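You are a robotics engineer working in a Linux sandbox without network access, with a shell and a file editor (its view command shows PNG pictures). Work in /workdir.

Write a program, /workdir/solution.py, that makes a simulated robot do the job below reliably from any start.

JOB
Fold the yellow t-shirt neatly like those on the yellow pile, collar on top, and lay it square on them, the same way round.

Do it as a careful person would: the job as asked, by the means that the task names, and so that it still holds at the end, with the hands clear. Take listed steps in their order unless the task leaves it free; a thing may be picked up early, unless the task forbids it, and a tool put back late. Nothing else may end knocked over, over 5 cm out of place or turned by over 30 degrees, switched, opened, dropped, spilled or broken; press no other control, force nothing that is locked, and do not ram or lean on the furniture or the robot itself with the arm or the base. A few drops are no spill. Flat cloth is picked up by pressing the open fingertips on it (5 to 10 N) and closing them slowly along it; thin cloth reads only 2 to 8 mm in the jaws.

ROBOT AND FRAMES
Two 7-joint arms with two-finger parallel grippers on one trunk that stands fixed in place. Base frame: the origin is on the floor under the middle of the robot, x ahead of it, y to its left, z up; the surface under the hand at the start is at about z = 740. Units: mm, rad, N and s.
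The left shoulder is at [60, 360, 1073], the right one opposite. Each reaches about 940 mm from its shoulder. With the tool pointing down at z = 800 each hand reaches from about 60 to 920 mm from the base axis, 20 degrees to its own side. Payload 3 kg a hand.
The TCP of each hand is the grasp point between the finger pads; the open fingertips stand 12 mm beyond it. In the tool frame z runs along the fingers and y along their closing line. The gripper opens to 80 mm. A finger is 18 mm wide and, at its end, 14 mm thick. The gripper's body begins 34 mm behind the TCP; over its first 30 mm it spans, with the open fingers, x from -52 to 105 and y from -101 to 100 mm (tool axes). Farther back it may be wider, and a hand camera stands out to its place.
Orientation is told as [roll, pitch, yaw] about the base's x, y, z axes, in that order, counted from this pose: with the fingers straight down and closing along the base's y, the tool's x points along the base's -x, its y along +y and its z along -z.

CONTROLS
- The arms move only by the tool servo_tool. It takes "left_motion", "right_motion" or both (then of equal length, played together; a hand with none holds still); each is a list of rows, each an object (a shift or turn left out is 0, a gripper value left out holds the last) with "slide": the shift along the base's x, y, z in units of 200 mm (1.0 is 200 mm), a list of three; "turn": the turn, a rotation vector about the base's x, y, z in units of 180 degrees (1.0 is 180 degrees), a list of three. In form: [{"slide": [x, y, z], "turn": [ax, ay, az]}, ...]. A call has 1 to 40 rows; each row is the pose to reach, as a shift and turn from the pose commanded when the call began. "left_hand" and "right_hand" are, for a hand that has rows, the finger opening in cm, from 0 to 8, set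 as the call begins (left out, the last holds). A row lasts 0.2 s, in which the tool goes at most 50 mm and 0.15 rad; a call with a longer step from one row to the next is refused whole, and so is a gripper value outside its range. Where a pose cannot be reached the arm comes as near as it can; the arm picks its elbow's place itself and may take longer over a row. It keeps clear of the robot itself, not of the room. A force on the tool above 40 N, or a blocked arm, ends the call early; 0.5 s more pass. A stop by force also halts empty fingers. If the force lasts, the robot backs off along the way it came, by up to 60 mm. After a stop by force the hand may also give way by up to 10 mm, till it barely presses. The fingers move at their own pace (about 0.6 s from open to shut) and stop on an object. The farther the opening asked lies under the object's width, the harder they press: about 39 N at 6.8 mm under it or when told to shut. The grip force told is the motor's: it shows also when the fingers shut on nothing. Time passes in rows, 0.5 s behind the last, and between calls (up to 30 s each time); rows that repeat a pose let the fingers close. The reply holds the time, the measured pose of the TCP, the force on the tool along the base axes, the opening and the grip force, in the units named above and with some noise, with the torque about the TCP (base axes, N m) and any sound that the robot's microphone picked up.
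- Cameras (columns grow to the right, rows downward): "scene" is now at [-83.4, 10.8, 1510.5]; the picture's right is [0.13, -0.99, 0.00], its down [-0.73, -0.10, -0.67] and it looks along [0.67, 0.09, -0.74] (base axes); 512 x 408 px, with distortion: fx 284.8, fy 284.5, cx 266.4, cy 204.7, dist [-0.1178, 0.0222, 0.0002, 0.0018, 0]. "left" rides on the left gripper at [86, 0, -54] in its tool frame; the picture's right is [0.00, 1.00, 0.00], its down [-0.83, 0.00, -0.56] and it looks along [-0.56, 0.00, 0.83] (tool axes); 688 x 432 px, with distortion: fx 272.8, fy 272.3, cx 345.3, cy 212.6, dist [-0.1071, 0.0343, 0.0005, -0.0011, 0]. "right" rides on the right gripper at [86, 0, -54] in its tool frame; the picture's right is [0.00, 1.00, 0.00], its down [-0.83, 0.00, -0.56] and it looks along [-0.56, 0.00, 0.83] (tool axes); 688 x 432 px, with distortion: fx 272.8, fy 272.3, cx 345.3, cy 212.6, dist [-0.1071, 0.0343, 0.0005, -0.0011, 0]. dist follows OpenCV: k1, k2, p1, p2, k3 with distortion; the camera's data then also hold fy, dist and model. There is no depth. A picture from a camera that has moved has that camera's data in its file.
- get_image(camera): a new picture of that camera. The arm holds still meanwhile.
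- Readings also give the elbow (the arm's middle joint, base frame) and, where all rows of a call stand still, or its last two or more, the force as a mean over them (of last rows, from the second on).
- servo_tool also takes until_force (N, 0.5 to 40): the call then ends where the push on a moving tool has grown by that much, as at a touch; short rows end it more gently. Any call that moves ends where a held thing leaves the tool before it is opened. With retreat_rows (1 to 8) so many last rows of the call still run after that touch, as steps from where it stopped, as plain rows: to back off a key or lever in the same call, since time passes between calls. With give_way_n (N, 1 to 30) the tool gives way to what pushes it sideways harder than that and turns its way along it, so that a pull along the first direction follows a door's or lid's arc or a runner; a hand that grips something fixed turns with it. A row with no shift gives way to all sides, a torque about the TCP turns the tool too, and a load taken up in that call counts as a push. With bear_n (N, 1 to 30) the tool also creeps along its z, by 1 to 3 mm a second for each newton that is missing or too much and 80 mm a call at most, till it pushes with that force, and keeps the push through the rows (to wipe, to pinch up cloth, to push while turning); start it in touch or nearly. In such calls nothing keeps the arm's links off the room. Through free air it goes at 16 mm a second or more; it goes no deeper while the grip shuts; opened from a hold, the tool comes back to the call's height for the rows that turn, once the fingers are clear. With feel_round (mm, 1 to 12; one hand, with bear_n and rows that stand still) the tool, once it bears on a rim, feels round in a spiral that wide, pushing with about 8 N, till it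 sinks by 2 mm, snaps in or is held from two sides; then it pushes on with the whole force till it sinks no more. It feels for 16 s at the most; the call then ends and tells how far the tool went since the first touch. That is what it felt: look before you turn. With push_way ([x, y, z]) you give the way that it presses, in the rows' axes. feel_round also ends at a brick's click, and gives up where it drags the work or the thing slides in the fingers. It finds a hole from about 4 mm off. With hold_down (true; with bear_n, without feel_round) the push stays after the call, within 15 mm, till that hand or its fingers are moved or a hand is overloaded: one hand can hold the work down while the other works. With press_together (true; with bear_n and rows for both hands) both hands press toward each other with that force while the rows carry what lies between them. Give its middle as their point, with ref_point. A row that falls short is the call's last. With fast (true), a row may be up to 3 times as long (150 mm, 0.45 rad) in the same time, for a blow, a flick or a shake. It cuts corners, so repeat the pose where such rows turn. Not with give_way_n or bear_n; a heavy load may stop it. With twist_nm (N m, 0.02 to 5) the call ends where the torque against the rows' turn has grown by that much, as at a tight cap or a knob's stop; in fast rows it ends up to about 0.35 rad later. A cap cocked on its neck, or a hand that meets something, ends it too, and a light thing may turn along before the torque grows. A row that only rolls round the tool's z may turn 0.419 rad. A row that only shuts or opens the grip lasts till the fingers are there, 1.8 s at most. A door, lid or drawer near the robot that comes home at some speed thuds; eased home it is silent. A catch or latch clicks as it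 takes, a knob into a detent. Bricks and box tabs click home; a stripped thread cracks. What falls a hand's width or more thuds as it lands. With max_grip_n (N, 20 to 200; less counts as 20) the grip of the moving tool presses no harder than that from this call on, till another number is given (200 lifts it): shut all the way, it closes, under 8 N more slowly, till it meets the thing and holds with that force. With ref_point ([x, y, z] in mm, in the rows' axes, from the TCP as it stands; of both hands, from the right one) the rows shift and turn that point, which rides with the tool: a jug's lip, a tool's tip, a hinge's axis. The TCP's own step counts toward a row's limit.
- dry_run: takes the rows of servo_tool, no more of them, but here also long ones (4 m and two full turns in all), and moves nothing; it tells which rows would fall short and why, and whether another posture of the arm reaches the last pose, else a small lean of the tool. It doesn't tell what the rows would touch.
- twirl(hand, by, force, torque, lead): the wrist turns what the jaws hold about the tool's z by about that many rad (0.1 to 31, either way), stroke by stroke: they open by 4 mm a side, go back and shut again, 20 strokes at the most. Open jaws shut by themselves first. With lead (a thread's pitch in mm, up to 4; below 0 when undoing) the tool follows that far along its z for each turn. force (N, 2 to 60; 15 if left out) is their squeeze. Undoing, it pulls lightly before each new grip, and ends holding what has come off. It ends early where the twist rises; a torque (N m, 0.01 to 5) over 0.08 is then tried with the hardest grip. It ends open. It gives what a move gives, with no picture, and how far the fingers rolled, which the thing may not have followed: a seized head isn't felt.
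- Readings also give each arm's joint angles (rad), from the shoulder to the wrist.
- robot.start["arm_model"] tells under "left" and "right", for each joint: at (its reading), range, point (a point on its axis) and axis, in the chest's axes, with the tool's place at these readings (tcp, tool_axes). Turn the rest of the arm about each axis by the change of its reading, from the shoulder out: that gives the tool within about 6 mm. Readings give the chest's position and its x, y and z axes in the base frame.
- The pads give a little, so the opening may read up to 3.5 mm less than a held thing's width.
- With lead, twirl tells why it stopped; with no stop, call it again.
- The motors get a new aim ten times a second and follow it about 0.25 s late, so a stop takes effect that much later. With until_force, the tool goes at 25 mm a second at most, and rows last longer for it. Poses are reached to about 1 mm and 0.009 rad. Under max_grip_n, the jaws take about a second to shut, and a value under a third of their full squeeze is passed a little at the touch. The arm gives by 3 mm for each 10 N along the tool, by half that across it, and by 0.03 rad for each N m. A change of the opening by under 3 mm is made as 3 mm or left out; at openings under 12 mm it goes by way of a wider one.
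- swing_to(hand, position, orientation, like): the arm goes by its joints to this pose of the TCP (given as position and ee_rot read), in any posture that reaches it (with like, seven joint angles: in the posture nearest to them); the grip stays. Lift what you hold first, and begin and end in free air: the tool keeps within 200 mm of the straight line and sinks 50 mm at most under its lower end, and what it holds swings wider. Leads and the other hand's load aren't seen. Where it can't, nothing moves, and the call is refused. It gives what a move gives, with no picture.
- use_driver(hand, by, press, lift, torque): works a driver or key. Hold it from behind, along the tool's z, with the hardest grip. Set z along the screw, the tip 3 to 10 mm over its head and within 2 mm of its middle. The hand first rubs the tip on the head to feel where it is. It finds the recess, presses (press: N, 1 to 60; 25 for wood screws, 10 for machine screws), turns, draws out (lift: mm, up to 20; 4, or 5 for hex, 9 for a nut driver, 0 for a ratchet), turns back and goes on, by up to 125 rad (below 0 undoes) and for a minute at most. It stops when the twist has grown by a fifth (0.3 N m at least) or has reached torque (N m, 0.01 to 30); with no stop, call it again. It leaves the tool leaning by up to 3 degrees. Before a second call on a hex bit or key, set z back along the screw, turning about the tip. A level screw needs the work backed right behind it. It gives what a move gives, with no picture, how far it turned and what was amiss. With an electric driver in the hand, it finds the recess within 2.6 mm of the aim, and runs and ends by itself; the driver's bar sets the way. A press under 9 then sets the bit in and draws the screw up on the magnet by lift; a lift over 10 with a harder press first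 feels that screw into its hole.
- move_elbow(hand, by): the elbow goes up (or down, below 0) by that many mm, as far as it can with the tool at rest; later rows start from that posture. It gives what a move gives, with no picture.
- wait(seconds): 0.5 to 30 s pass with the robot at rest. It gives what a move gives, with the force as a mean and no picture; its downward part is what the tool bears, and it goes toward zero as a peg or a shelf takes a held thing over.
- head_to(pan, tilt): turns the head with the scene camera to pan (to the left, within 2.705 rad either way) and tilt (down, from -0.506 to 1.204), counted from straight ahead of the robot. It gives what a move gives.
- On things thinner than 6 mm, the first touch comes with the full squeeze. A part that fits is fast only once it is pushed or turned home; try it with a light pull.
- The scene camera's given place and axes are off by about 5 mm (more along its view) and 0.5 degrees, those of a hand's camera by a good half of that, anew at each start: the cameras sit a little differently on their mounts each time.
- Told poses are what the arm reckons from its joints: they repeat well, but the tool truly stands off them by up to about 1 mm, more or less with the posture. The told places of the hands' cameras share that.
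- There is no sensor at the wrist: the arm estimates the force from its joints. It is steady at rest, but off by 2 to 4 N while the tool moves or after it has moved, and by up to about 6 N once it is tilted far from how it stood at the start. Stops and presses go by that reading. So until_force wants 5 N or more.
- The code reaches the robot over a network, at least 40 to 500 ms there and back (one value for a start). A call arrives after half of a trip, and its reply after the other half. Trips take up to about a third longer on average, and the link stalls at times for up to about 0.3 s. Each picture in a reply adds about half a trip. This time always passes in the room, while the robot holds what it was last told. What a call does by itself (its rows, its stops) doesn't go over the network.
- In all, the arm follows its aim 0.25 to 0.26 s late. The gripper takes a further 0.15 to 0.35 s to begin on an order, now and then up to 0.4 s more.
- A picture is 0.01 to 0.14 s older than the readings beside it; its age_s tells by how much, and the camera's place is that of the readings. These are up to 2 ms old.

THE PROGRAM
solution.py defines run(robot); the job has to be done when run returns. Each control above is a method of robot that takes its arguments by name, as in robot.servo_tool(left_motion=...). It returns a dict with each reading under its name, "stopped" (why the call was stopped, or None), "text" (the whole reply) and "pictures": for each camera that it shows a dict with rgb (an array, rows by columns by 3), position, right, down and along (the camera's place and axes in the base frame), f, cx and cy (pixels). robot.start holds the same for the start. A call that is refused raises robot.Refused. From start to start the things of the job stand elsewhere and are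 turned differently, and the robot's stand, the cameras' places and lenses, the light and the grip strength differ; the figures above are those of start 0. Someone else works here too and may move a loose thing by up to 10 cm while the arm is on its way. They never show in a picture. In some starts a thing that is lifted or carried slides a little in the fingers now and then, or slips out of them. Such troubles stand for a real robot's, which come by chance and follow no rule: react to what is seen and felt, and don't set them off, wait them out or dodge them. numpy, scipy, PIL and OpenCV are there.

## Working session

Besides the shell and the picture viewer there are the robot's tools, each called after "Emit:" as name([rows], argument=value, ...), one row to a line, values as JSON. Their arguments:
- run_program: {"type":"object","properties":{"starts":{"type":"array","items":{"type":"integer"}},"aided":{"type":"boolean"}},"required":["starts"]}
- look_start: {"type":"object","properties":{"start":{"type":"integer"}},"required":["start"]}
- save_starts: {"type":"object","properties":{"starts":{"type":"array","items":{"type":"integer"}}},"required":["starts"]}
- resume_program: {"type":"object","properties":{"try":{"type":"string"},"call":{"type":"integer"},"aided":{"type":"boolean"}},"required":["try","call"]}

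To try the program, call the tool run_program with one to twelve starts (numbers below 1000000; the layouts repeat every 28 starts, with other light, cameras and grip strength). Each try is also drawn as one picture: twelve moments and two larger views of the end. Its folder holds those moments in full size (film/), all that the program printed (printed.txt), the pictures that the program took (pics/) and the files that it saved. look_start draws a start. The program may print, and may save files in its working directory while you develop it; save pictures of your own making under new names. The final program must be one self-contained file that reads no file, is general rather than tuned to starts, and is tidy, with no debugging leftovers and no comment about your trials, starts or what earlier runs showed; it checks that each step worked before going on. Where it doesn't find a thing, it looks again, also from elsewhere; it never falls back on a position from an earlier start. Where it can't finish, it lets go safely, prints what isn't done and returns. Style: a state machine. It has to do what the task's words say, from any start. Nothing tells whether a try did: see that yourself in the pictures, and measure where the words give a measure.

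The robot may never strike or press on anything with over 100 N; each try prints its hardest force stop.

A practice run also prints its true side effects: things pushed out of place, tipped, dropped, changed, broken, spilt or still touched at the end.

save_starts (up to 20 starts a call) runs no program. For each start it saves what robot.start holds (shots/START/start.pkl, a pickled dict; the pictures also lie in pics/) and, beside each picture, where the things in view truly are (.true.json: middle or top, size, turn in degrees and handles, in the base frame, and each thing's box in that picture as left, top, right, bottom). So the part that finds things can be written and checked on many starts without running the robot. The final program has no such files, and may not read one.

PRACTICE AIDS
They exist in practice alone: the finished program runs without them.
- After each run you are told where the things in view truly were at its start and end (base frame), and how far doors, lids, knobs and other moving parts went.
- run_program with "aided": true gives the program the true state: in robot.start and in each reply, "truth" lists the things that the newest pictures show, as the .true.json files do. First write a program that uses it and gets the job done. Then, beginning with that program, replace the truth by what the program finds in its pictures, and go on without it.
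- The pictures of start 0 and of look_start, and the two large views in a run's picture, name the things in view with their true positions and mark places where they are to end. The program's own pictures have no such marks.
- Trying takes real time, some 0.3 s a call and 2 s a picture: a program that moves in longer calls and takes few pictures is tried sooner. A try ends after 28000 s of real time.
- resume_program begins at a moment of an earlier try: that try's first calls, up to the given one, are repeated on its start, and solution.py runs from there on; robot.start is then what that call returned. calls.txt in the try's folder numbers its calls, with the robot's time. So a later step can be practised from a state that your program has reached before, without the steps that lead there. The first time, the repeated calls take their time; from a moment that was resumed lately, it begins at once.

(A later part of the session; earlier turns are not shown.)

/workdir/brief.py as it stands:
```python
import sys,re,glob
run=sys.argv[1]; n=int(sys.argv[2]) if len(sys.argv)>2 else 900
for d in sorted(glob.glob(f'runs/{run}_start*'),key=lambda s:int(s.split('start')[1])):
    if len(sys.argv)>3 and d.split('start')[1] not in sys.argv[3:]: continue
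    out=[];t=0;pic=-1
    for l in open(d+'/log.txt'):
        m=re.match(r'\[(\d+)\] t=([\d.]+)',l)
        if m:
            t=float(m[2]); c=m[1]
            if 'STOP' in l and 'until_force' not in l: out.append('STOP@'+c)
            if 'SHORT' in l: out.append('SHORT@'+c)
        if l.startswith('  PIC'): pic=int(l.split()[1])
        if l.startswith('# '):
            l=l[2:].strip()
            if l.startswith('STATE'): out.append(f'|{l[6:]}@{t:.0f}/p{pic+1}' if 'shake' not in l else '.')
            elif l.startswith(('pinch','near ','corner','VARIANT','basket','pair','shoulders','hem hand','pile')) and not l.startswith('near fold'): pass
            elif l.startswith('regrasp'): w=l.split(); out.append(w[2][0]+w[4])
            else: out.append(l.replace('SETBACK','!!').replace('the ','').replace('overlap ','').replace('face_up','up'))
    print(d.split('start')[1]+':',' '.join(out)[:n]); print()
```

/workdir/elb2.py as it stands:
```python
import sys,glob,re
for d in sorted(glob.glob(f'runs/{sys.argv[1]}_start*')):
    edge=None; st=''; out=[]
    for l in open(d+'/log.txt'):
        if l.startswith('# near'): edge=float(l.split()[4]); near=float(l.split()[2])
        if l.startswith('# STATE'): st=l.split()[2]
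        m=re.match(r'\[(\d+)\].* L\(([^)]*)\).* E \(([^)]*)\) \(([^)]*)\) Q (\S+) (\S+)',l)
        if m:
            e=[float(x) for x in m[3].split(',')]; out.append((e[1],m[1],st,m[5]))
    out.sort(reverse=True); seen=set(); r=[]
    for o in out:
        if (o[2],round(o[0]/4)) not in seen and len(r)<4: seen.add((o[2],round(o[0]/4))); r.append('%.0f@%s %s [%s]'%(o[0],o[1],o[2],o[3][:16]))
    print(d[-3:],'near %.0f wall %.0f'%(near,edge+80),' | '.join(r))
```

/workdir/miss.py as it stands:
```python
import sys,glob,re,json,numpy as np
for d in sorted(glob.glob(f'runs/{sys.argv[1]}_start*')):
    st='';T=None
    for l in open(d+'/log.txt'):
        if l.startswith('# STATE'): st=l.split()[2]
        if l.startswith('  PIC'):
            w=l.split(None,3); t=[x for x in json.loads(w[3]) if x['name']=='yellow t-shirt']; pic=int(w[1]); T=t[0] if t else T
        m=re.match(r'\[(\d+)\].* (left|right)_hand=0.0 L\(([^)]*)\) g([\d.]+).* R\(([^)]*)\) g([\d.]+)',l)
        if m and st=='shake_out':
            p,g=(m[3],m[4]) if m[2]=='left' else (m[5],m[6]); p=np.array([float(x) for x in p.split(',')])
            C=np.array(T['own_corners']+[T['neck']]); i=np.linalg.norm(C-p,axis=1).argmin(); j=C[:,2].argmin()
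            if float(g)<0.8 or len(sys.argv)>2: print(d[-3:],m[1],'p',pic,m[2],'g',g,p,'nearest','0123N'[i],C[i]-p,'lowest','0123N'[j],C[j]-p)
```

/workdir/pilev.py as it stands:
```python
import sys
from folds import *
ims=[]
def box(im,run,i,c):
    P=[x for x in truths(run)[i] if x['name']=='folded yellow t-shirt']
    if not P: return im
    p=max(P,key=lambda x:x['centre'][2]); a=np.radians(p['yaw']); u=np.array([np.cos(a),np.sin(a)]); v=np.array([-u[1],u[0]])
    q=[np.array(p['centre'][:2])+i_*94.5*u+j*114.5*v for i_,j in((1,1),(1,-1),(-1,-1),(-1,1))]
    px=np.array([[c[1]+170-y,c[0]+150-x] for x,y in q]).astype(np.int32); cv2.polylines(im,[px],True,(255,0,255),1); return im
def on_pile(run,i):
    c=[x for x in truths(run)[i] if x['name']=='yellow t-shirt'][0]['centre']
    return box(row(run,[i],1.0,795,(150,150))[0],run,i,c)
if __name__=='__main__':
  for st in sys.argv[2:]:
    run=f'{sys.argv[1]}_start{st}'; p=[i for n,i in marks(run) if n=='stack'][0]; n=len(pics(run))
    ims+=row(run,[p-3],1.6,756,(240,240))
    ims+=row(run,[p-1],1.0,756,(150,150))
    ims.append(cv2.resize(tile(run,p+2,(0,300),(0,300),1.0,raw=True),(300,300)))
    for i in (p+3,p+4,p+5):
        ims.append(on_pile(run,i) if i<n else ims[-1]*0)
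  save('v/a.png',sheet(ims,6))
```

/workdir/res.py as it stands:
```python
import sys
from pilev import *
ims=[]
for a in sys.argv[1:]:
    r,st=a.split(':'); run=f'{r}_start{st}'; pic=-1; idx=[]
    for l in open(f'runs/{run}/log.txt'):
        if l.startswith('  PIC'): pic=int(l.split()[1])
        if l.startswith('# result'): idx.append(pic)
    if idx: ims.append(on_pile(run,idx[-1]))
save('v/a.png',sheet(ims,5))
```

```bash
cd /workdir; python brief.py 018 6800 157 164 165 167 169 170 | sed -E 's/ cuff \[[^]]*\] \[[^]]*\]//g; s/lean (left|right) [0-9]+ //g; s/FLAWS \[\] //g; s/\. +/ /g; s/\.\]/]/g; s/\.0//g; s/  +/ /g'
```

```text
157: |survey@0/p0 |pick_up@5/p3 heap shift [-3 -7] r220 |make_room@41/p8 l386 r384 l411 |find_corner@111/p22 span 192 -> 254 |inspect@151/p25 inspect 1330 up 0 Spread(385,-16 a-6.6 ov0.89 top27 hem [-99 16] [149 7] area 114) |take_shoulders@157/p26 holds [(6, True)] line 90 holds [(6, False)] line 170 span 227 -> 326 |inspect@186/p27 inspect 1586 up 0 Spread(531,-234 a85.1 ov0.98 top8 hem [-142 14] [144 11] area 134) |take_shoulders@194/p28 holds [(13, True), (38, False)] line 90 span 255 -> 314 |inspect@228/p29 inspect 1587 up 0 Spread(777,-29 a-175.7 ov0.97 top5 hem [-142 12] [147 7] area 137) |take_hem@235/p30 holds [(19, False)] line 170 span 279 -> 327 |inspect@262/p31 inspect 1514 up 0 Spread(607,141 a-97.5 ov0.96 top12 hem [-139 13] [153 14] area 131) |take_shoulders@270/p32 holds [(196, True), (8, False)] line 90 span 257 -> 337 |inspect@309/p33 inspect 1572 up 0 Spread(776,-44 a-177.1 ov0.96 top17 hem [-138 12] [151 12] area 138) |take_hem@315/p34 holds [(19, False)] line 170 span 279 -> 324 |inspect@342/p35 inspect 1543 up 0 Spread(607,141 a-99.1 ov0.95 top1 hem [-145 5] [153 10] area 138) |fold_side@351/p36 side 1 [[150, 7],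 [177, 338]] [65 91] |check_side@370/p36 edges [141, 148, 198, 151, 73, 84, 93, 99] error [9 2] |fold_side@384/p37 side -1 [[-130, 2], [-181, 327]] [61 90] |check_side@397/p37 edges [65, 80, 93, 96, 58, 78, 88, 94] error [-1 3] strip Block(579,-57 a-97.8 162x428 out15 fill0.96) |fold_in_half@415/p38 |check_packet@435/p38 packet Block(564,-151 a-97.9 175x225 out6 fill0.95) |stack@451/p39 |check_pile@483/p42 result Block(520,-539 a29.8 168x233 out2 fill0.95) over 9 across -6 along 20 size 0.99 turn 3 crease 220 result Block(520,-539 a30.3 171x238 out4 fill0.96) over 12 across -6 along 17 size 0.98 turn 3 crease 0 |return_basket@520/p44

164: |survey@0/p0 |pick_up@4/p3 heap shift [-0 -5] r211 |make_room@35/p8 l413 r455 |find_corner@90/p22 !! Traceback (most recent call last): |recover@104/p24 l465 r428 |find_corner@142/p32 span 257 -> 337 |inspect@181/p35 inspect 1414 up 1 Spread(480,156 a-69 ov0.81 top7 hem [-114 126] [124 14] area 114) |take_shoulders@188/p36 holds [(41, False), (119, True)] line 90 span 282 -> 325 |inspect@210/p37 inspect 1305 up 0 Spread(759,-37 a-178.2 ov0.87 top61 hem [-139 34] [133 23] area 115) |take_hem@216/p38 holds [(16, False)] line 170 span 262 -> 307 |inspect@240/p39 inspect 1540 up 0 Spread(603,153 a-96.3 ov0.96 top5 hem [-145 17] [151 16] area 130) |fold_side@248/p40 side 1 [[147, 14], [160, 347]] [65 91] |check_side@261/p40 edges [147, 150, 193, 141, 66, 87, 100, 106] error [ 1 10] |fold_side@274/p41 side -1 [[-135, 18], [-174, 335]] [64 86] |check_side@287/p41 edges [61, 76, 84, 90, 54, 75, 89, 98] error [-5 -4] strip Block(578,-50 a-96.5 156x408 out17 fill0.96) |fold_in_half@304/p42 |check_packet@322/p42 packet Block(565,-133 a-98.2 170x203 out7 fill0.96) |stack@338/p43 |check_pile@365/p46 result Block(475,-466 a12.6 167x215 out1 fill0.94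) over 8 across 9 along -0 size 0.95 turn -0 crease 72 result Block(473,-467 a12.1 168x219 out1 fill0.95) over 12 across 11 along -3 size 0.96 turn -1 crease 0 |return_basket@401/p48

165: |survey@0/p0 |pick_up@7/p3 heap shift [-1 -5] r232 |make_room@41/p8 l408 r427 |find_corner@90/p18 span 253 -> 341 |inspect@131/p21 inspect 1463 up 1 Spread(507,-238 a73.3 ov0.92 top26 hem [-143 15] [104 33] area 125) |take_shoulders@137/p22 holds [(19, False), (59, True)] line 90 span 289 -> 351 |inspect@165/p23 inspect 1325 up 0 Spread(773,-36 a-173.9 ov0.89 top49 hem [-118 27] [145 8] area 123) |take_hem@171/p24 holds [(29, False)] line 170 span 253 -> 302 |inspect@202/p25 inspect 1552 up 0 Spread(669,132 a-98.9 ov0.95 top6 hem [-135 12] [143 5] area 137) |fold_side@211/p26 side 1 [[142, -3], [193, 342]] [65 91] |check_side@227/p26 edges [143, 146, 177, 169, 77, 89, 96, 100] error [12 6] |fold_side@243/p27 side -1 [[-123, 17], [-162, 355]] [59 88] |check_side@259/p27 edges [66, 82, 93, 97, 66, 79, 84, 88] error [1 3] strip Block(650,-73 a-94.2 166x431 out10 fill0.95) |fold_in_half@278/p28 SHORT@119 |check_packet@306/p28 packet Block(639,-170 a-94.3 173x218 out5 fill0.96) |stack@323/p29 |check_pile@356/p32 result Block(625,-648 a22.2 175x227 out2 fill0.94) over 9 across -6 along 20 size 0.99 turn 12 crease 100 result Block(624,-648 a22.6 175x230 out3 fill0.96) over 10 across -3 along 19 size 0.99 turn 10 crease 0 FLAWS ['it lies askew'] |take_off@394/p34 l341 r375 l402 r411 |find_corner@479/p50 span 190 -> 255 |inspect@518/p53 inspect 1066 up 0 Spread(341,-14 a-19.5 ov0.73 top57 hem [-70 15] [137 127] area 90) |pick_corner@524/p54 l455 r447 l434 |find_corner@592/p66 span 244 -> 340 |inspect@634/p69

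167: |survey@0/p0 |pick_up@5/p3 heap shift [-3 -7] r339 |make_room@38/p8 l431 r438 |find_corner@82/p18 span 232 -> 326 |inspect@119/p21 inspect 872 up 1 Spread(505,-259 a84.7 ov0.53 top14 hem [-144 71] [169 301] area 71) |take_shoulders@125/p22 holds [(6, False), (9, True)] line 90 span 258 -> 323 |inspect@154/p23 inspect 1001 up 0 Spread(794,-3 a-176.4 ov0.53 top13 hem [-144 200] [154 110] area 74) |take_shoulders@160/p24 holds [(6, False)] line 90 span 262 -> 370 |inspect@183/p25 inspect 1003 up 0 Spread(286,83 a-29.8 ov0.59 top19 hem [-112 104] [220 272] area 80) |pick_corner@190/p26 l481 r438 l442 |find_corner@254/p38 span 217 -> 331 |inspect@297/p41 inspect 1120 up 1 Spread(456,-259 a65.3 ov0.62 top24 hem [-145 117] [209 275] area 84) |take_shoulders@303/p42 holds [(6, False), (89, True)] line 90 span 279 -> 335 |inspect@333/p43 inspect 1613 up 0 Spread(774,-40 a-175.5 ov0.97 top1 hem [-127 4] [147 11] area 138) |take_hem@339/p44 holds [(16, False)] line 170 span 263 -> 315 |inspect@366/p45 inspect 1553 up 0 Spread(603,138 a-98.4 ov0.96 top5 hem [-137 7] [148 7] area 136) |fold_side@374/p46 side 1 [[146, 5], [171, 335]] [65 91] |check_side@394/p46 edges [146, 149, 197, 177, 65, 81, 90, 91] error [-0 0] |fold_side@408/p47 side -1 [[-130, 8], [-182, 351]] [65 91] |check_side@421/p47 edges [76, 84, 94, 99, 52, 70, 80, 79] error [8 4] strip Block(582,-69 a-98.1 160x426 out14 fill0.96) |fold_in_half@439/p48 |check_packet@462/p48 packet Block(566,-164 a-96.7 170x218 out4 fill0.96) |stack@478/p49 |check_pile@511/p52 result Block(605,-528 a-7.5 169x226 out1 fill0.95) over 8 across -2 along 24 size 0.98 turn 5 crease 0 result Block(604,-527 a-6.8 173x229 out2 fill0.95) over 9 across -2 along 20 size 0.96 turn 3 crease 0 |return_basket@547/p54

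169: |survey@0/p0 |pick_up@5/p3 heap shift [-1 -6] r333 |make_room@35/p8 l427 r426 |find_corner@79/p18 span 231 -> 338 |inspect@118/p21 inspect 1054 up 1 Spread(526,-227 a77.5 ov0.81 top88 hem [-142 7] [139 18] area 109) |take_shoulders@124/p22 holds [(6, False), (67, True)] line 90 span 292 -> 370 |inspect@147/p23 inspect 1207 up 0 Spread(781,-69 a-178.7 ov0.80 top31 hem [-145 77] [142 60] area 110) |take_hem@153/p24 holds [(13, False)] line 170 span 275 -> 333 |inspect@179/p25 inspect 1560 up 0 Spread(578,141 a-98.6 ov0.97 top2 hem [-136 7] [147 9] area 134) |fold_side@187/p26 side 1 [[146, 7], [175, 338]] [65 91] |check_side@206/p26 edges [149, 145, 195, 167, 71, 84, 93, 97] error [7 1] |fold_side@220/p27 side -1 [[-132, 9], [-178, 343]] [62 90] |check_side@233/p27 edges [73, 87, 97, 99, 59, 75, 83, 87] error [7 8] strip Block(556,-61 a-96.9 166x425 out12 fill0.96) FLAWS ['side folds are off'] |start_over@252/p28 l447 r368 l381 r417 |find_corner@344/p48 span 236 -> 336 |inspect@382/p51 inspect 1053 up 0 Spread(437,132 a-63.6 ov0.69 top44 hem [-75 93] [107 65] area 96) |take_shoulders@387/p52 holds [(41, True), (141, False)] line 90 span 270 -> 369 |inspect@429/p53 inspect 1518 up 0 Spread(749,-59 a-177.7 ov0.94 top31 hem [-138 17] [139 18] area 129) |take_hem@435/p54 holds [(13, False)] line 170 span 266 -> 327 |inspect@460/p55 inspect 1600 up 0 Spread(598,141 a-100.5 ov0.97 top4 hem [-142 7] [145 6] area 137) |fold_side@468/p56 side 1 [[145, 2], [191, 339]] [65 91] |check_side@484/p56 edges [143, 148, 191, 156, 66, 82, 94, 100] error [0 4] |fold_side@498/p57 side -1 [[-128, 3], [-173, 342]] [65 89] |check_side@512/p57 edges [70, 81, 93, 97, 53, 71, 82, 88] error [3 2] strip Block(572,-60 a-99.7 157x428 out14 fill0.97) |fold_in_half@529/p58 |check_packet@547/p58 packet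 Block(553,-154 a-99.2 170x223 out5 fill0.95) |stack@563/p59 |check_pile@592/p62 result Block(592,-538 a28.5 167x229 out2 fill0.97) over 12 across 2 along 24 size 11 turn 1 crease 12 result Block(592,-539 a27.8 168x233 out3 fill0.97) over 13 across 3 along 22 size 0.98 turn 0 crease 0 |return_basket@633/p64

170: |survey@0/p0 |pick_up@5/p3 heap shift [-1 -4] r341 |make_room@38/p8 l429 !! cloth has caught on a finger of right hand |recover@86/p20 r432 l438 r459 |find_corner@137/p32 span 252 -> 338 |inspect@173/p35 inspect 1419 up 1 Spread(533,-247 a75.5 ov0.90 top45 hem [-140 6] [138 19] area 127) |take_shoulders@178/p36 holds [(19, False), (55, True)] line 90 span 290 -> 367 |inspect@205/p37 inspect 1335 up 0 Spread(773,-30 a-178.3 ov0.88 top54 hem [-108 36] [129 22] area 124) |take_hem@211/p38 holds [(22, False)] line 170 span 228 -> 265 |inspect@241/p39 inspect 1591 up 0 Spread(669,130 a-99.2 ov0.96 top12 hem [-131 23] [141 20] area 133) |fold_side@249/p40 side 1 [[139, 17], [196, 325]] [65 91] |check_side@271/p40 edges [137, 149, 181, 145, 64, 86, 99, 101] error [-0 8] |fold_side@286/p41 side -1 [[-119, 18], [-167, 338]] [65 87] |check_side@298/p41 edges [76, 89, 96, 100, 51, 72, 84, 87] error [12 6] strip Block(647,-69 a-99 165x412 out12 fill0.96) |fold_in_half@317/p42 |check_packet@336/p42 packet Block(633,-155 a-100.1 175x207 out5 fill0.97) |stack@352/p43 |check_pile@379/p46 result Block(591,-647 a30.5 171x230 out3 fill0.92) over 20 across -2 along 21 size 0.98 turn 2 crease 0 result Block(588,-650 a30 175x223 out2 fill0.93) over 8 across -1 along 17 size 0.95 turn 2 crease 0 |return_basket@415/p48
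```

```bash
cd /workdir; python brief.py 018 6800 172 173 154 155 161 163 | sed -E 's/ cuff \[[^]]*\] \[[^]]*\]//g; s/lean (left|right) [0-9]+ //g; s/FLAWS \[\] //g; s/\. +/ /g; s/\.\]/]/g; s/\.0//g; s/  +/ /g'; python elb2.py 018; python miss.py 018
```

```text
154: |survey@0/p0 |pick_up@6/p3 heap shift [-3 -4] r205 |make_room@39/p8 l456 r442 |find_corner@92/p18 span 255 -> 339 |inspect@132/p21 inspect 1304 up 1 Spread(492,-247 a68.8 ov0.85 top32 hem [-127 20] [89 56] area 119) |take_shoulders@138/p22 holds [(13, False), (71, True)] line 90 span 288 -> 360 |inspect@169/p23 inspect 1535 up 0 Spread(780,-33 a-177.8 ov0.97 top9 hem [-141 24] [137 19] area 136) |take_hem@175/p24 holds [(35, False)] line 170 span 269 -> 318 |inspect@203/p25 inspect 1563 up 0 Spread(665,117 a-101.4 ov0.97 top4 hem [-146 5] [144 15] area 134) |fold_side@211/p26 side 1 [[142, 12], [175, 335]] [65 91] |check_side@230/p26 edges [149, 143, 197, 154, 68, 83, 93, 96] error [4 2] |fold_side@245/p27 side -1 [[-136, 4], [-177, 342]] [63 90] |check_side@258/p27 edges [68, 87, 97, 101, 54, 72, 83, 86] error [2 8] strip Block(633,-82 a-99.9 162x427 out13 fill0.95) |fold_in_half@277/p28 |check_packet@296/p28 packet Block(613,-179 a-100.1 173x217 out5 fill0.95) |stack@312/p29 |check_pile@348/p32 result Block(772,-656 a-26.3 177x232 out3 fill0.95) over 17 across -1 along 23 size 10 turn 4 crease 0 result Block(771,-659 a-27 176x230 out2 fill0.96) over 13 across 4 along 24 size 0.99 turn 1 crease 0 |return_basket@386/p34

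155: |survey@0/p0 |pick_up@6/p3 heap shift [-2 -5] r349 |make_room@42/p8 l409 r413 l437 |find_corner@103/p22 span 204 -> 279 |inspect@138/p25 inspect 1430 up 0 Spread(394,-30 a-8.5 ov0.91 top21 hem [-109 17] [160 8] area 118) |take_shoulders@144/p26 holds [(6, True)] line 90 holds [(16, False)] line 170 span 268 -> 328 |inspect@174/p27 inspect 1525 up 0 Spread(542,-238 a82.4 ov0.96 top22 hem [-134 13] [144 10] area 129) |take_shoulders@182/p28 holds [(16, True), (47, False)] line 90 span 271 -> 334 |inspect@215/p29 inspect 1466 up 0 Spread(774,-37 a-176.9 ov0.95 top28 hem [-136 10] [142 12] area 129) |take_hem@221/p30 holds [(38, False)] line 170 span 268 -> 321 |inspect@248/p31 inspect 1547 up 0 Spread(656,114 a-103.5 ov0.97 top0 hem [-143 0] [144 13] area 135) |fold_side@256/p32 side 1 [[144, 8], [182, 348]] [65 91] |check_side@270/p32 edges [145, 144, 179, 147, 67, 84, 96, 100] error [2 6] |fold_side@284/p33 side -1 [[-131, 5], [-173, 342]] [64 88] |check_side@296/p33 edges [68, 84, 97, 99, 52, 72, 84, 89] error [1 7] strip Block(622,-83 a-101.2 162x421 out14 fill0.95) |fold_in_half@313/p34 |check_packet@332/p34 packet Block(600,-180 a-101.5 175x214 out4 fill0.94) |stack@350/p35 |check_pile@380/p38 result Block(692,-524 a25.3 169x224 out12 fill0.94) over 19 across 6 along 16 size 10 turn 1 crease 0 result Block(692,-527 a23 175x227 out3 fill0.94) over 8 across 6 along 13 size 0.98 turn -1 crease 0 |return_basket@421/p40

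161: |survey@0/p0 |pick_up@5/p3 heap shift [-2 -5] r275 |make_room@36/p8 l424 r484 |find_corner@76/p18 span 234 -> 321 |inspect@112/p21 inspect 1387 up 0 Spread(394,-34 a-5.1 ov0.96 top13 hem [-139 17] [152 18] area 126) |take_shoulders@117/p22 holds [(6, True)] line 90 holds [(16, False)] line 170 span 279 -> 364 |inspect@144/p23 inspect 1547 up 0 Spread(539,-233 a82.7 ov0.95 top-0 hem [-145 9] [146 7] area 140) |take_shoulders@153/p24 holds [(19, True), (47, False)] line 90 span 267 -> 332 |inspect@185/p25 inspect 1503 up 0 Spread(783,-47 a-176.3 ov0.94 top12 hem [-138 12] [145 9] area 141) |take_hem@191/p26 holds [(38, False)] line 170 span 272 -> 336 |inspect@216/p27 inspect 1534 up 0 Spread(668,112 a-101.1 ov0.94 top1 hem [-144 1] [140 2] area 139) |fold_side@225/p28 side 1 [[135, 1], [178, 346]] [65 91] SHORT@118 !! a hand fell short of its goal |recover@241/p28 |search@252/p28 |inspect@259/p30 inspect 1089 up 0 Spread(662,111 a-96.9 ov0.77 top23 hem [-143 12] [45 -7] area 102) |take_shoulders@261/p31 holds [(677, True), (64, False)] line 90 span 229 -> 291 |inspect@296/p32 inspect 1406 up 0 Spread(797,-69 a-186 ov0.89 top20 hem [-140 12] [84 15] area 116) |take_hem@301/p33 holds [(44, False)] line 170 span 213 -> 273 |inspect@326/p34 inspect 1257 up 0 Spread(656,122 a-95.2 ov0.83 top28 hem [-106 18] [140 11] area 105) |take_shoulders@334/p35 holds [(411, True), (55, False)] line 90 span 220 -> 295 |inspect@372/p36 inspect 1405 up 0 Spread(802,-64 a-185.5 ov0.89 top27 hem [-140 13] [121 -7] area 116) |take_hem@377/p37 holds [(60, False)] line 170 span 249 -> 332 |inspect@404/p38 inspect 1563 up 0 Spread(667,105 a-102.1 ov0.95 top0 hem [-147 6] [143 12] area 140) |fold_side@412/p39 side 1 [[145, 11], [176, 356]] [65 91] |check_side@426/p39 edges [148, 152, 203, 158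, 64, 81, 93, 100] error [-2 3] |fold_side@440/p40 side -1 [[-133, 2], [-182, 336]] [66 90] |check_side@452/p40 edges [70, 85, 94, 94, 50, 68, 79, 86] error [5 4] strip Block(636,-93 a-102.4 156x431 out15 fill0.95) |fold_in_half@470/p41 SHORT@213 |check_packet@493/p41 packet Block(611,-194 a-103.9 169x213 out5 fill0.96) |stack@509/p42 |check_pile@538/p45 result Block(755,-641 a-9.1 171x224 out4 fill0.95) over 6 across 4 along 7 size 10 turn -3 crease 0 result Block(754,-641 a-9.2 171x224 out2 fill0.95) over 7 across 7 along 5 size 10 turn -3 crease 0 |return_basket@574/p47

163: |survey@0/p0 |pick_up@6/p3 heap shift [-1 -5] r201 |make_room@37/p8 l349 r357 l436 |find_corner@98/p22 STOP@65 !! cloth slipped out of left hand |recover@101/p22 l434 r454 |find_corner@133/p30 span 237 -> 339 |inspect@170/p33 inspect 1164 up 1 Spread(534,-302 a78 ov0.72 top19 hem [-179 47] [ 95 135] area 102) |take_shoulders@176/p34 holds [(10, False), (26, True)] line 90 span 285 -> 351 |inspect@204/p35 inspect 1283 up 0 Spread(761,-38 a-175.3 ov0.88 top59 hem [-142 22] [144 10] area 120) |take_hem@210/p36 holds [(13, False)] line 170 span 276 -> 323 |inspect@236/p37 inspect 1515 up 0 Spread(576,140 a-98.3 ov0.96 top6 hem [-143 13] [145 10] area 133) |take_shoulders@244/p38 holds [(82, True), (6, False)] line 90 span 267 -> 345 |inspect@283/p39 inspect 1614 up 0 Spread(768,-36 a-179.4 ov0.96 top8 hem [-139 6] [141 2] area 140) |take_hem@289/p40 holds [(13, False)] line 170 span 268 -> 313 |inspect@313/p41 inspect 1574 up 0 Spread(589,134 a-101.1 ov0.97 top1 hem [-143 3] [143 9] area 136) |fold_side@321/p42 side 1 [[141, 5], [177, 338]] [65 91] |check_side@335/p42 edges [143, 151, 192, 157, 65, 84, 96, 101] error [0 5] |fold_side@350/p43 side -1 [[-133, 5], [-173, 339]] [65 88] |check_side@367/p43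 edges [65, 85, 93, 96, 53, 72, 84, 89] error [1 4] strip Block(559,-64 a-100.2 159x423 out14 fill0.96) |fold_in_half@385/p44 |check_packet@410/p44 packet Block(538,-158 a-100.6 171x218 out5 fill0.94) |stack@425/p45 |check_pile@456/p48 result Block(556,-666 a-13.3 169x227 out2 fill0.95) over 9 across 7 along 12 size 0.97 turn 0 crease 0 result Block(555,-667 a-14.4 172x228 out2 fill0.96) over 9 across 9 along 11 size 0.96 turn 0 crease 0 |return_basket@496/p50

172: |survey@0/p0 |pick_up@6/p3 heap shift [-2 -4] r202 |make_room@39/p8 l388 r393 l452 |find_corner@111/p22 span 249 -> 339 |inspect@153/p25 inspect 1125 up 1 Spread(537,-234 a69.9 ov0.83 top78 hem [-121 9] [115 16] area 113) |take_shoulders@159/p26 holds [(44, False), (61, True)] line 90 span 295 -> 369 |inspect@187/p27 inspect 1221 up 0 Spread(807,-46 a-174.9 ov0.87 top67 hem [-132 17] [145 13] area 118) |take_hem@196/p28 holds [(29, False)] line 170 span 265 -> 314 |inspect@226/p29 inspect 1577 up 0 Spread(692,59 a-98.6 ov0.98 top4 hem [-145 13] [141 15] area 133) |take_shoulders@234/p30 holds [(1063, True), (44, False)] line 90 span 267 -> 341 |inspect@274/p31 inspect 1522 up 0 Spread(831,-57 a-182.2 ov0.95 top2 hem [-141 8] [140 7] area 143) |take_hem@280/p32 holds [(65, False)] line 170 span 268 -> 306 |inspect@313/p33 inspect 1593 up 0 Spread(685,58 a-99.3 ov0.97 top2 hem [-145 7] [144 13] area 137) |fold_side@322/p34 side 1 [[141, 13], [178, 332]] [65 91] |check_side@341/p34 edges [148, 151, 205, 156, 62, 80, 93, 99] error [-4 2] |fold_side@356/p35 side -1 [[-135, 7], [-190, 333]] [74 90] |check_side@371/p35 edges [65, 75, 84, 94, 50, 67, 80, 85] error [-1 -5] strip Block(656,-137 a-99.9 145x422 out18 fill0.98) FLAWS ['side folds are off'] |start_over@388/p36 missed ['right'] l388 r358 l354 r392 |find_corner@476/p52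 span 194 -> 250 |inspect@515/p55 inspect 1017 up 0 Spread(431,14 a-29.3 ov0.72 top60 hem [-42 -16] [167 137] area 95) |take_shoulders@521/p56 holds [(352, True)] line 90 holds [(359, False)] line 170 |pick_corner@521/p56 l444 r434 |find_corner@574/p64 span 267 -> 339 |inspect@614/p67 inspect 1421 up 0 Spread(614,-237 a86 ov0.89 top53 hem [-142 18] [145 27] area 120) |take_shoulders@620/p68 holds [(26, True), (49, False)] line 90 span 264 -> 343 |inspect@661/p69

173: |survey@0/p0 |pick_up@6/p3 heap shift [-2 -4] r319 |make_room@40/p8 l429 r467 |find_corner@94/p18 span 217 -> 338 |inspect@134/p21 inspect 1279 up 0 Spread(512,-272 a74.3 ov0.82 top46 hem [-142 18] [83 42] area 111) |take_shoulders@140/p22 holds [(10, True), (37, False)] line 90 span 271 -> 368 |inspect@178/p23 inspect 1516 up 1 Spread(778,-58 a-180.2 ov0.96 top4 hem [-150 5] [142 13] area 141) |take_shoulders@186/p24 holds [(6, True)] line 90 holds [(19, False)] line 170 span 281 -> 322 |inspect@214/p25 inspect 1318 up 0 Spread(553,-223 a84.5 ov0.89 top50 hem [-136 29] [144 7] area 122) |take_shoulders@222/p26 holds [(16, True), (51, False)] line 90 span 272 -> 334 |inspect@257/p27 inspect 1284 up 0 Spread(771,-15 a-175.2 ov0.89 top54 hem [-141 14] [146 10] area 124) |take_hem@263/p28 holds [(38, False)] line 170 span 276 -> 329 |inspect@291/p29 inspect 1553 up 0 Spread(671,105 a-100.2 ov0.95 top0 hem [-145 -5] [144 5] area 140) |fold_side@300/p30 side 1 [[142, 2], [180, 343]] [65 91] |check_side@323/p30 edges [147, 148, 196, 159, 65, 83, 95, 101] error [-0 4] |fold_side@337/p31 side -1 [[-133, -4], [-179, 339]] [65 89] |check_side@352/p31 edges [72, 85, 94, 98, 52, 71, 82, 87] error [7 3] strip Block(646,-92 a-99.6 160x427 out14 fill0.96) |fold_in_half@369/p32 |check_packet@390/p32 packet Block(628,-187 a-99.2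 172x214 out5 fill0.95) |stack@407/p33 |check_pile@440/p36 result Block(590,-690 a-8.8 173x226 out2 fill0.94) over 12 across -1 along 23 size 13 turn 1 crease 0 result Block(590,-690 a-8.6 174x229 out1 fill0.95) over 12 across 2 along 21 size 10 turn -0 crease 0 |return_basket@483/p38

154 near 364 wall 546 361@109 check_side [0.03,-0.47,0.01,] | 360@96 inspect [0.01,-0.47,0.02,] | 360@159 return_basket [0.02,-0.47,0.01,] | 360@158 check_pile [0.02,-0.47,0.01,]
155 near 362 wall 640 361@82 inspect [0.02,-0.47,0.01,] | 360@98 take_shoulders [0.02,-0.47,0.02,] | 360@184 return_basket [0.01,-0.47,0.02,] | 360@183 check_pile [0.01,-0.47,0.02,]
157 near 312 wall 594 361@164 check_side [0.03,-0.47,0.01,] | 360@82 inspect [0.02,-0.47,0.01,] | 360@215 return_basket [0.02,-0.47,0.02,] | 360@214 check_pile [0.02,-0.47,0.02,]
161 near 362 wall 554 361@200 check_side [0.02,-0.47,0.01,] | 360@88 take_shoulders [0.02,-0.47,0.02,] | 360@84 inspect [0.02,-0.47,0.02,] | 360@250 return_basket [0.02,-0.47,0.01,]
163 near 260 wall 546 363@173 check_side [0.04,-0.47,0.00,] | 360@225 return_basket [0.02,-0.47,0.02,] | 360@224 check_pile [0.02,-0.47,0.02,] | 360@209 stack [0.02,-0.47,0.02,]
164 near 310 wall 594 366@84 shake_out [0.54,-0.18,-0.25] | 364@29 make_room [-0.08,0.49,0.16,] | 361@30 make_room [-0.13,0.23,0.24,] | 361@196 return_basket [0.02,-0.47,0.01,]
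165 near 358 wall 550 360@164 shake_out [0.02,-0.47,0.02,] | 360@163 take_off [0.02,-0.47,0.02,] | 360@157 check_pile [0.02,-0.47,0.02,] | 360@144 stack [0.02,-0.47,0.02,]
167 near 312 wall 600 363@71 inspect [0.04,-0.47,-0.00] | 362@99 pick_corner [0.04,-0.47,0.00,] | 362@96 inspect [0.03,-0.47,0.00,] | 362@103 shake_out [0.04,-0.47,0.00,]
169 near 260 wall 644 375@149 shake_out [0.67,-0.24,-0.28] | 371@29 make_room [-0.12,0.49,0.20,] | 368@211 take_shoulders [-0.68,0.21,1.08,] | 365@209 take_shoulders [-0.54,0.29,1.06,]
170 near 362 wall 552 361@145 check_side [0.03,-0.47,0.01,] | 360@192 return_basket [0.02,-0.47,0.02,] | 360@191 check_pile [0.02,-0.47,0.02,] | 360@178 stack [0.02,-0.47,0.02,]
172 near 410 wall 598 362@148 check_side [0.03,-0.47,0.00,] | 361@110 take_shoulders [0.03,-0.47,0.01,] | 361@109 inspect [0.02,-0.47,0.01,] | 360@236 shake_out [0.02,-0.47,0.01,]
173 near 364 wall 550 361@88 inspect [0.02,-0.47,0.01,] | 360@189 return_basket [0.02,-0.47,0.01,] | 360@188 check_pile [0.02,-0.47,0.01,] | 360@175 stack [0.02,-0.47,0.01,]
164 41 p 13 left g 0.0 [ 643. -142. 1028.] nearest 2 [  6.   7. -22.] lowest 2 [  6.   7. -22.]
169 170 p 43 right g 0.0 [ 593.  -83. 1028.] nearest 2 [ 45.  26. -18.] lowest 2 [ 45.  26. -18.]
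170 41 p 13 left g 0.0 [ 573. -182. 1008.] nearest 2 [ -1. -20. -14.] lowest 2 [ -1. -20. -14.]
```

```bash
cd /workdir; python res.py 018:157 018:164 018:165 018:167 018:169 018:170 018:173 018:154 018:155 018:161 018:163; python perr.py 018 157 164 167 169 170 173 154 155 161 163 | grep corners
```

```text
157 corners [[81, 103], [-92, 95], [-71, -123], [73, -119]] neck [ -4. 106.] centre [  1. -22.] top 814.0
164 corners [[85, 85], [-83, 79], [-71, -122], [78, -120]] neck [11. 89.] centre [  1. -28.] top 817.0
167 corners [[-85, 96], [-71, -116], [77, -113], [88, 105]] neck [ -9. 108.] centre [ -4. -18.] top 821.0
169 corners [[82, 113], [-86, 105], [-71, -117], [74, -112]] neck [  4. 113.] centre [ -1. -14.] top 815.0
170 corners [[82, 100], [-88, 92], [-75, -111], [77, -105]] neck [ 5. 92.] centre [-0. -9.] top 816.0
173 corners [[-83, 106], [-70, -118], [77, -104], [91, 100]] neck [  4. 105.] centre [ -0. -13.] top 816.0
154 corners [[-88, 105], [-77, -112], [73, -106], [90, 102]] neck [ -2. 109.] centre [ 0. -7.] top 816.0
155 corners [[98, 95], [-72, 96], [-73, -115], [80, -113]] neck [ 15. 100.] centre [  6. -18.] top 815.0
161 corners [[-85, 93], [-69, -119], [71, -118], [86, 94]] neck [ 9. 97.] centre [  3. -17.] top 813.0
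163 corners [[-79, 96], [-73, -116], [80, -111], [94, 101]] neck [ 10. 102.] centre [  4. -17.] top 813.0
```

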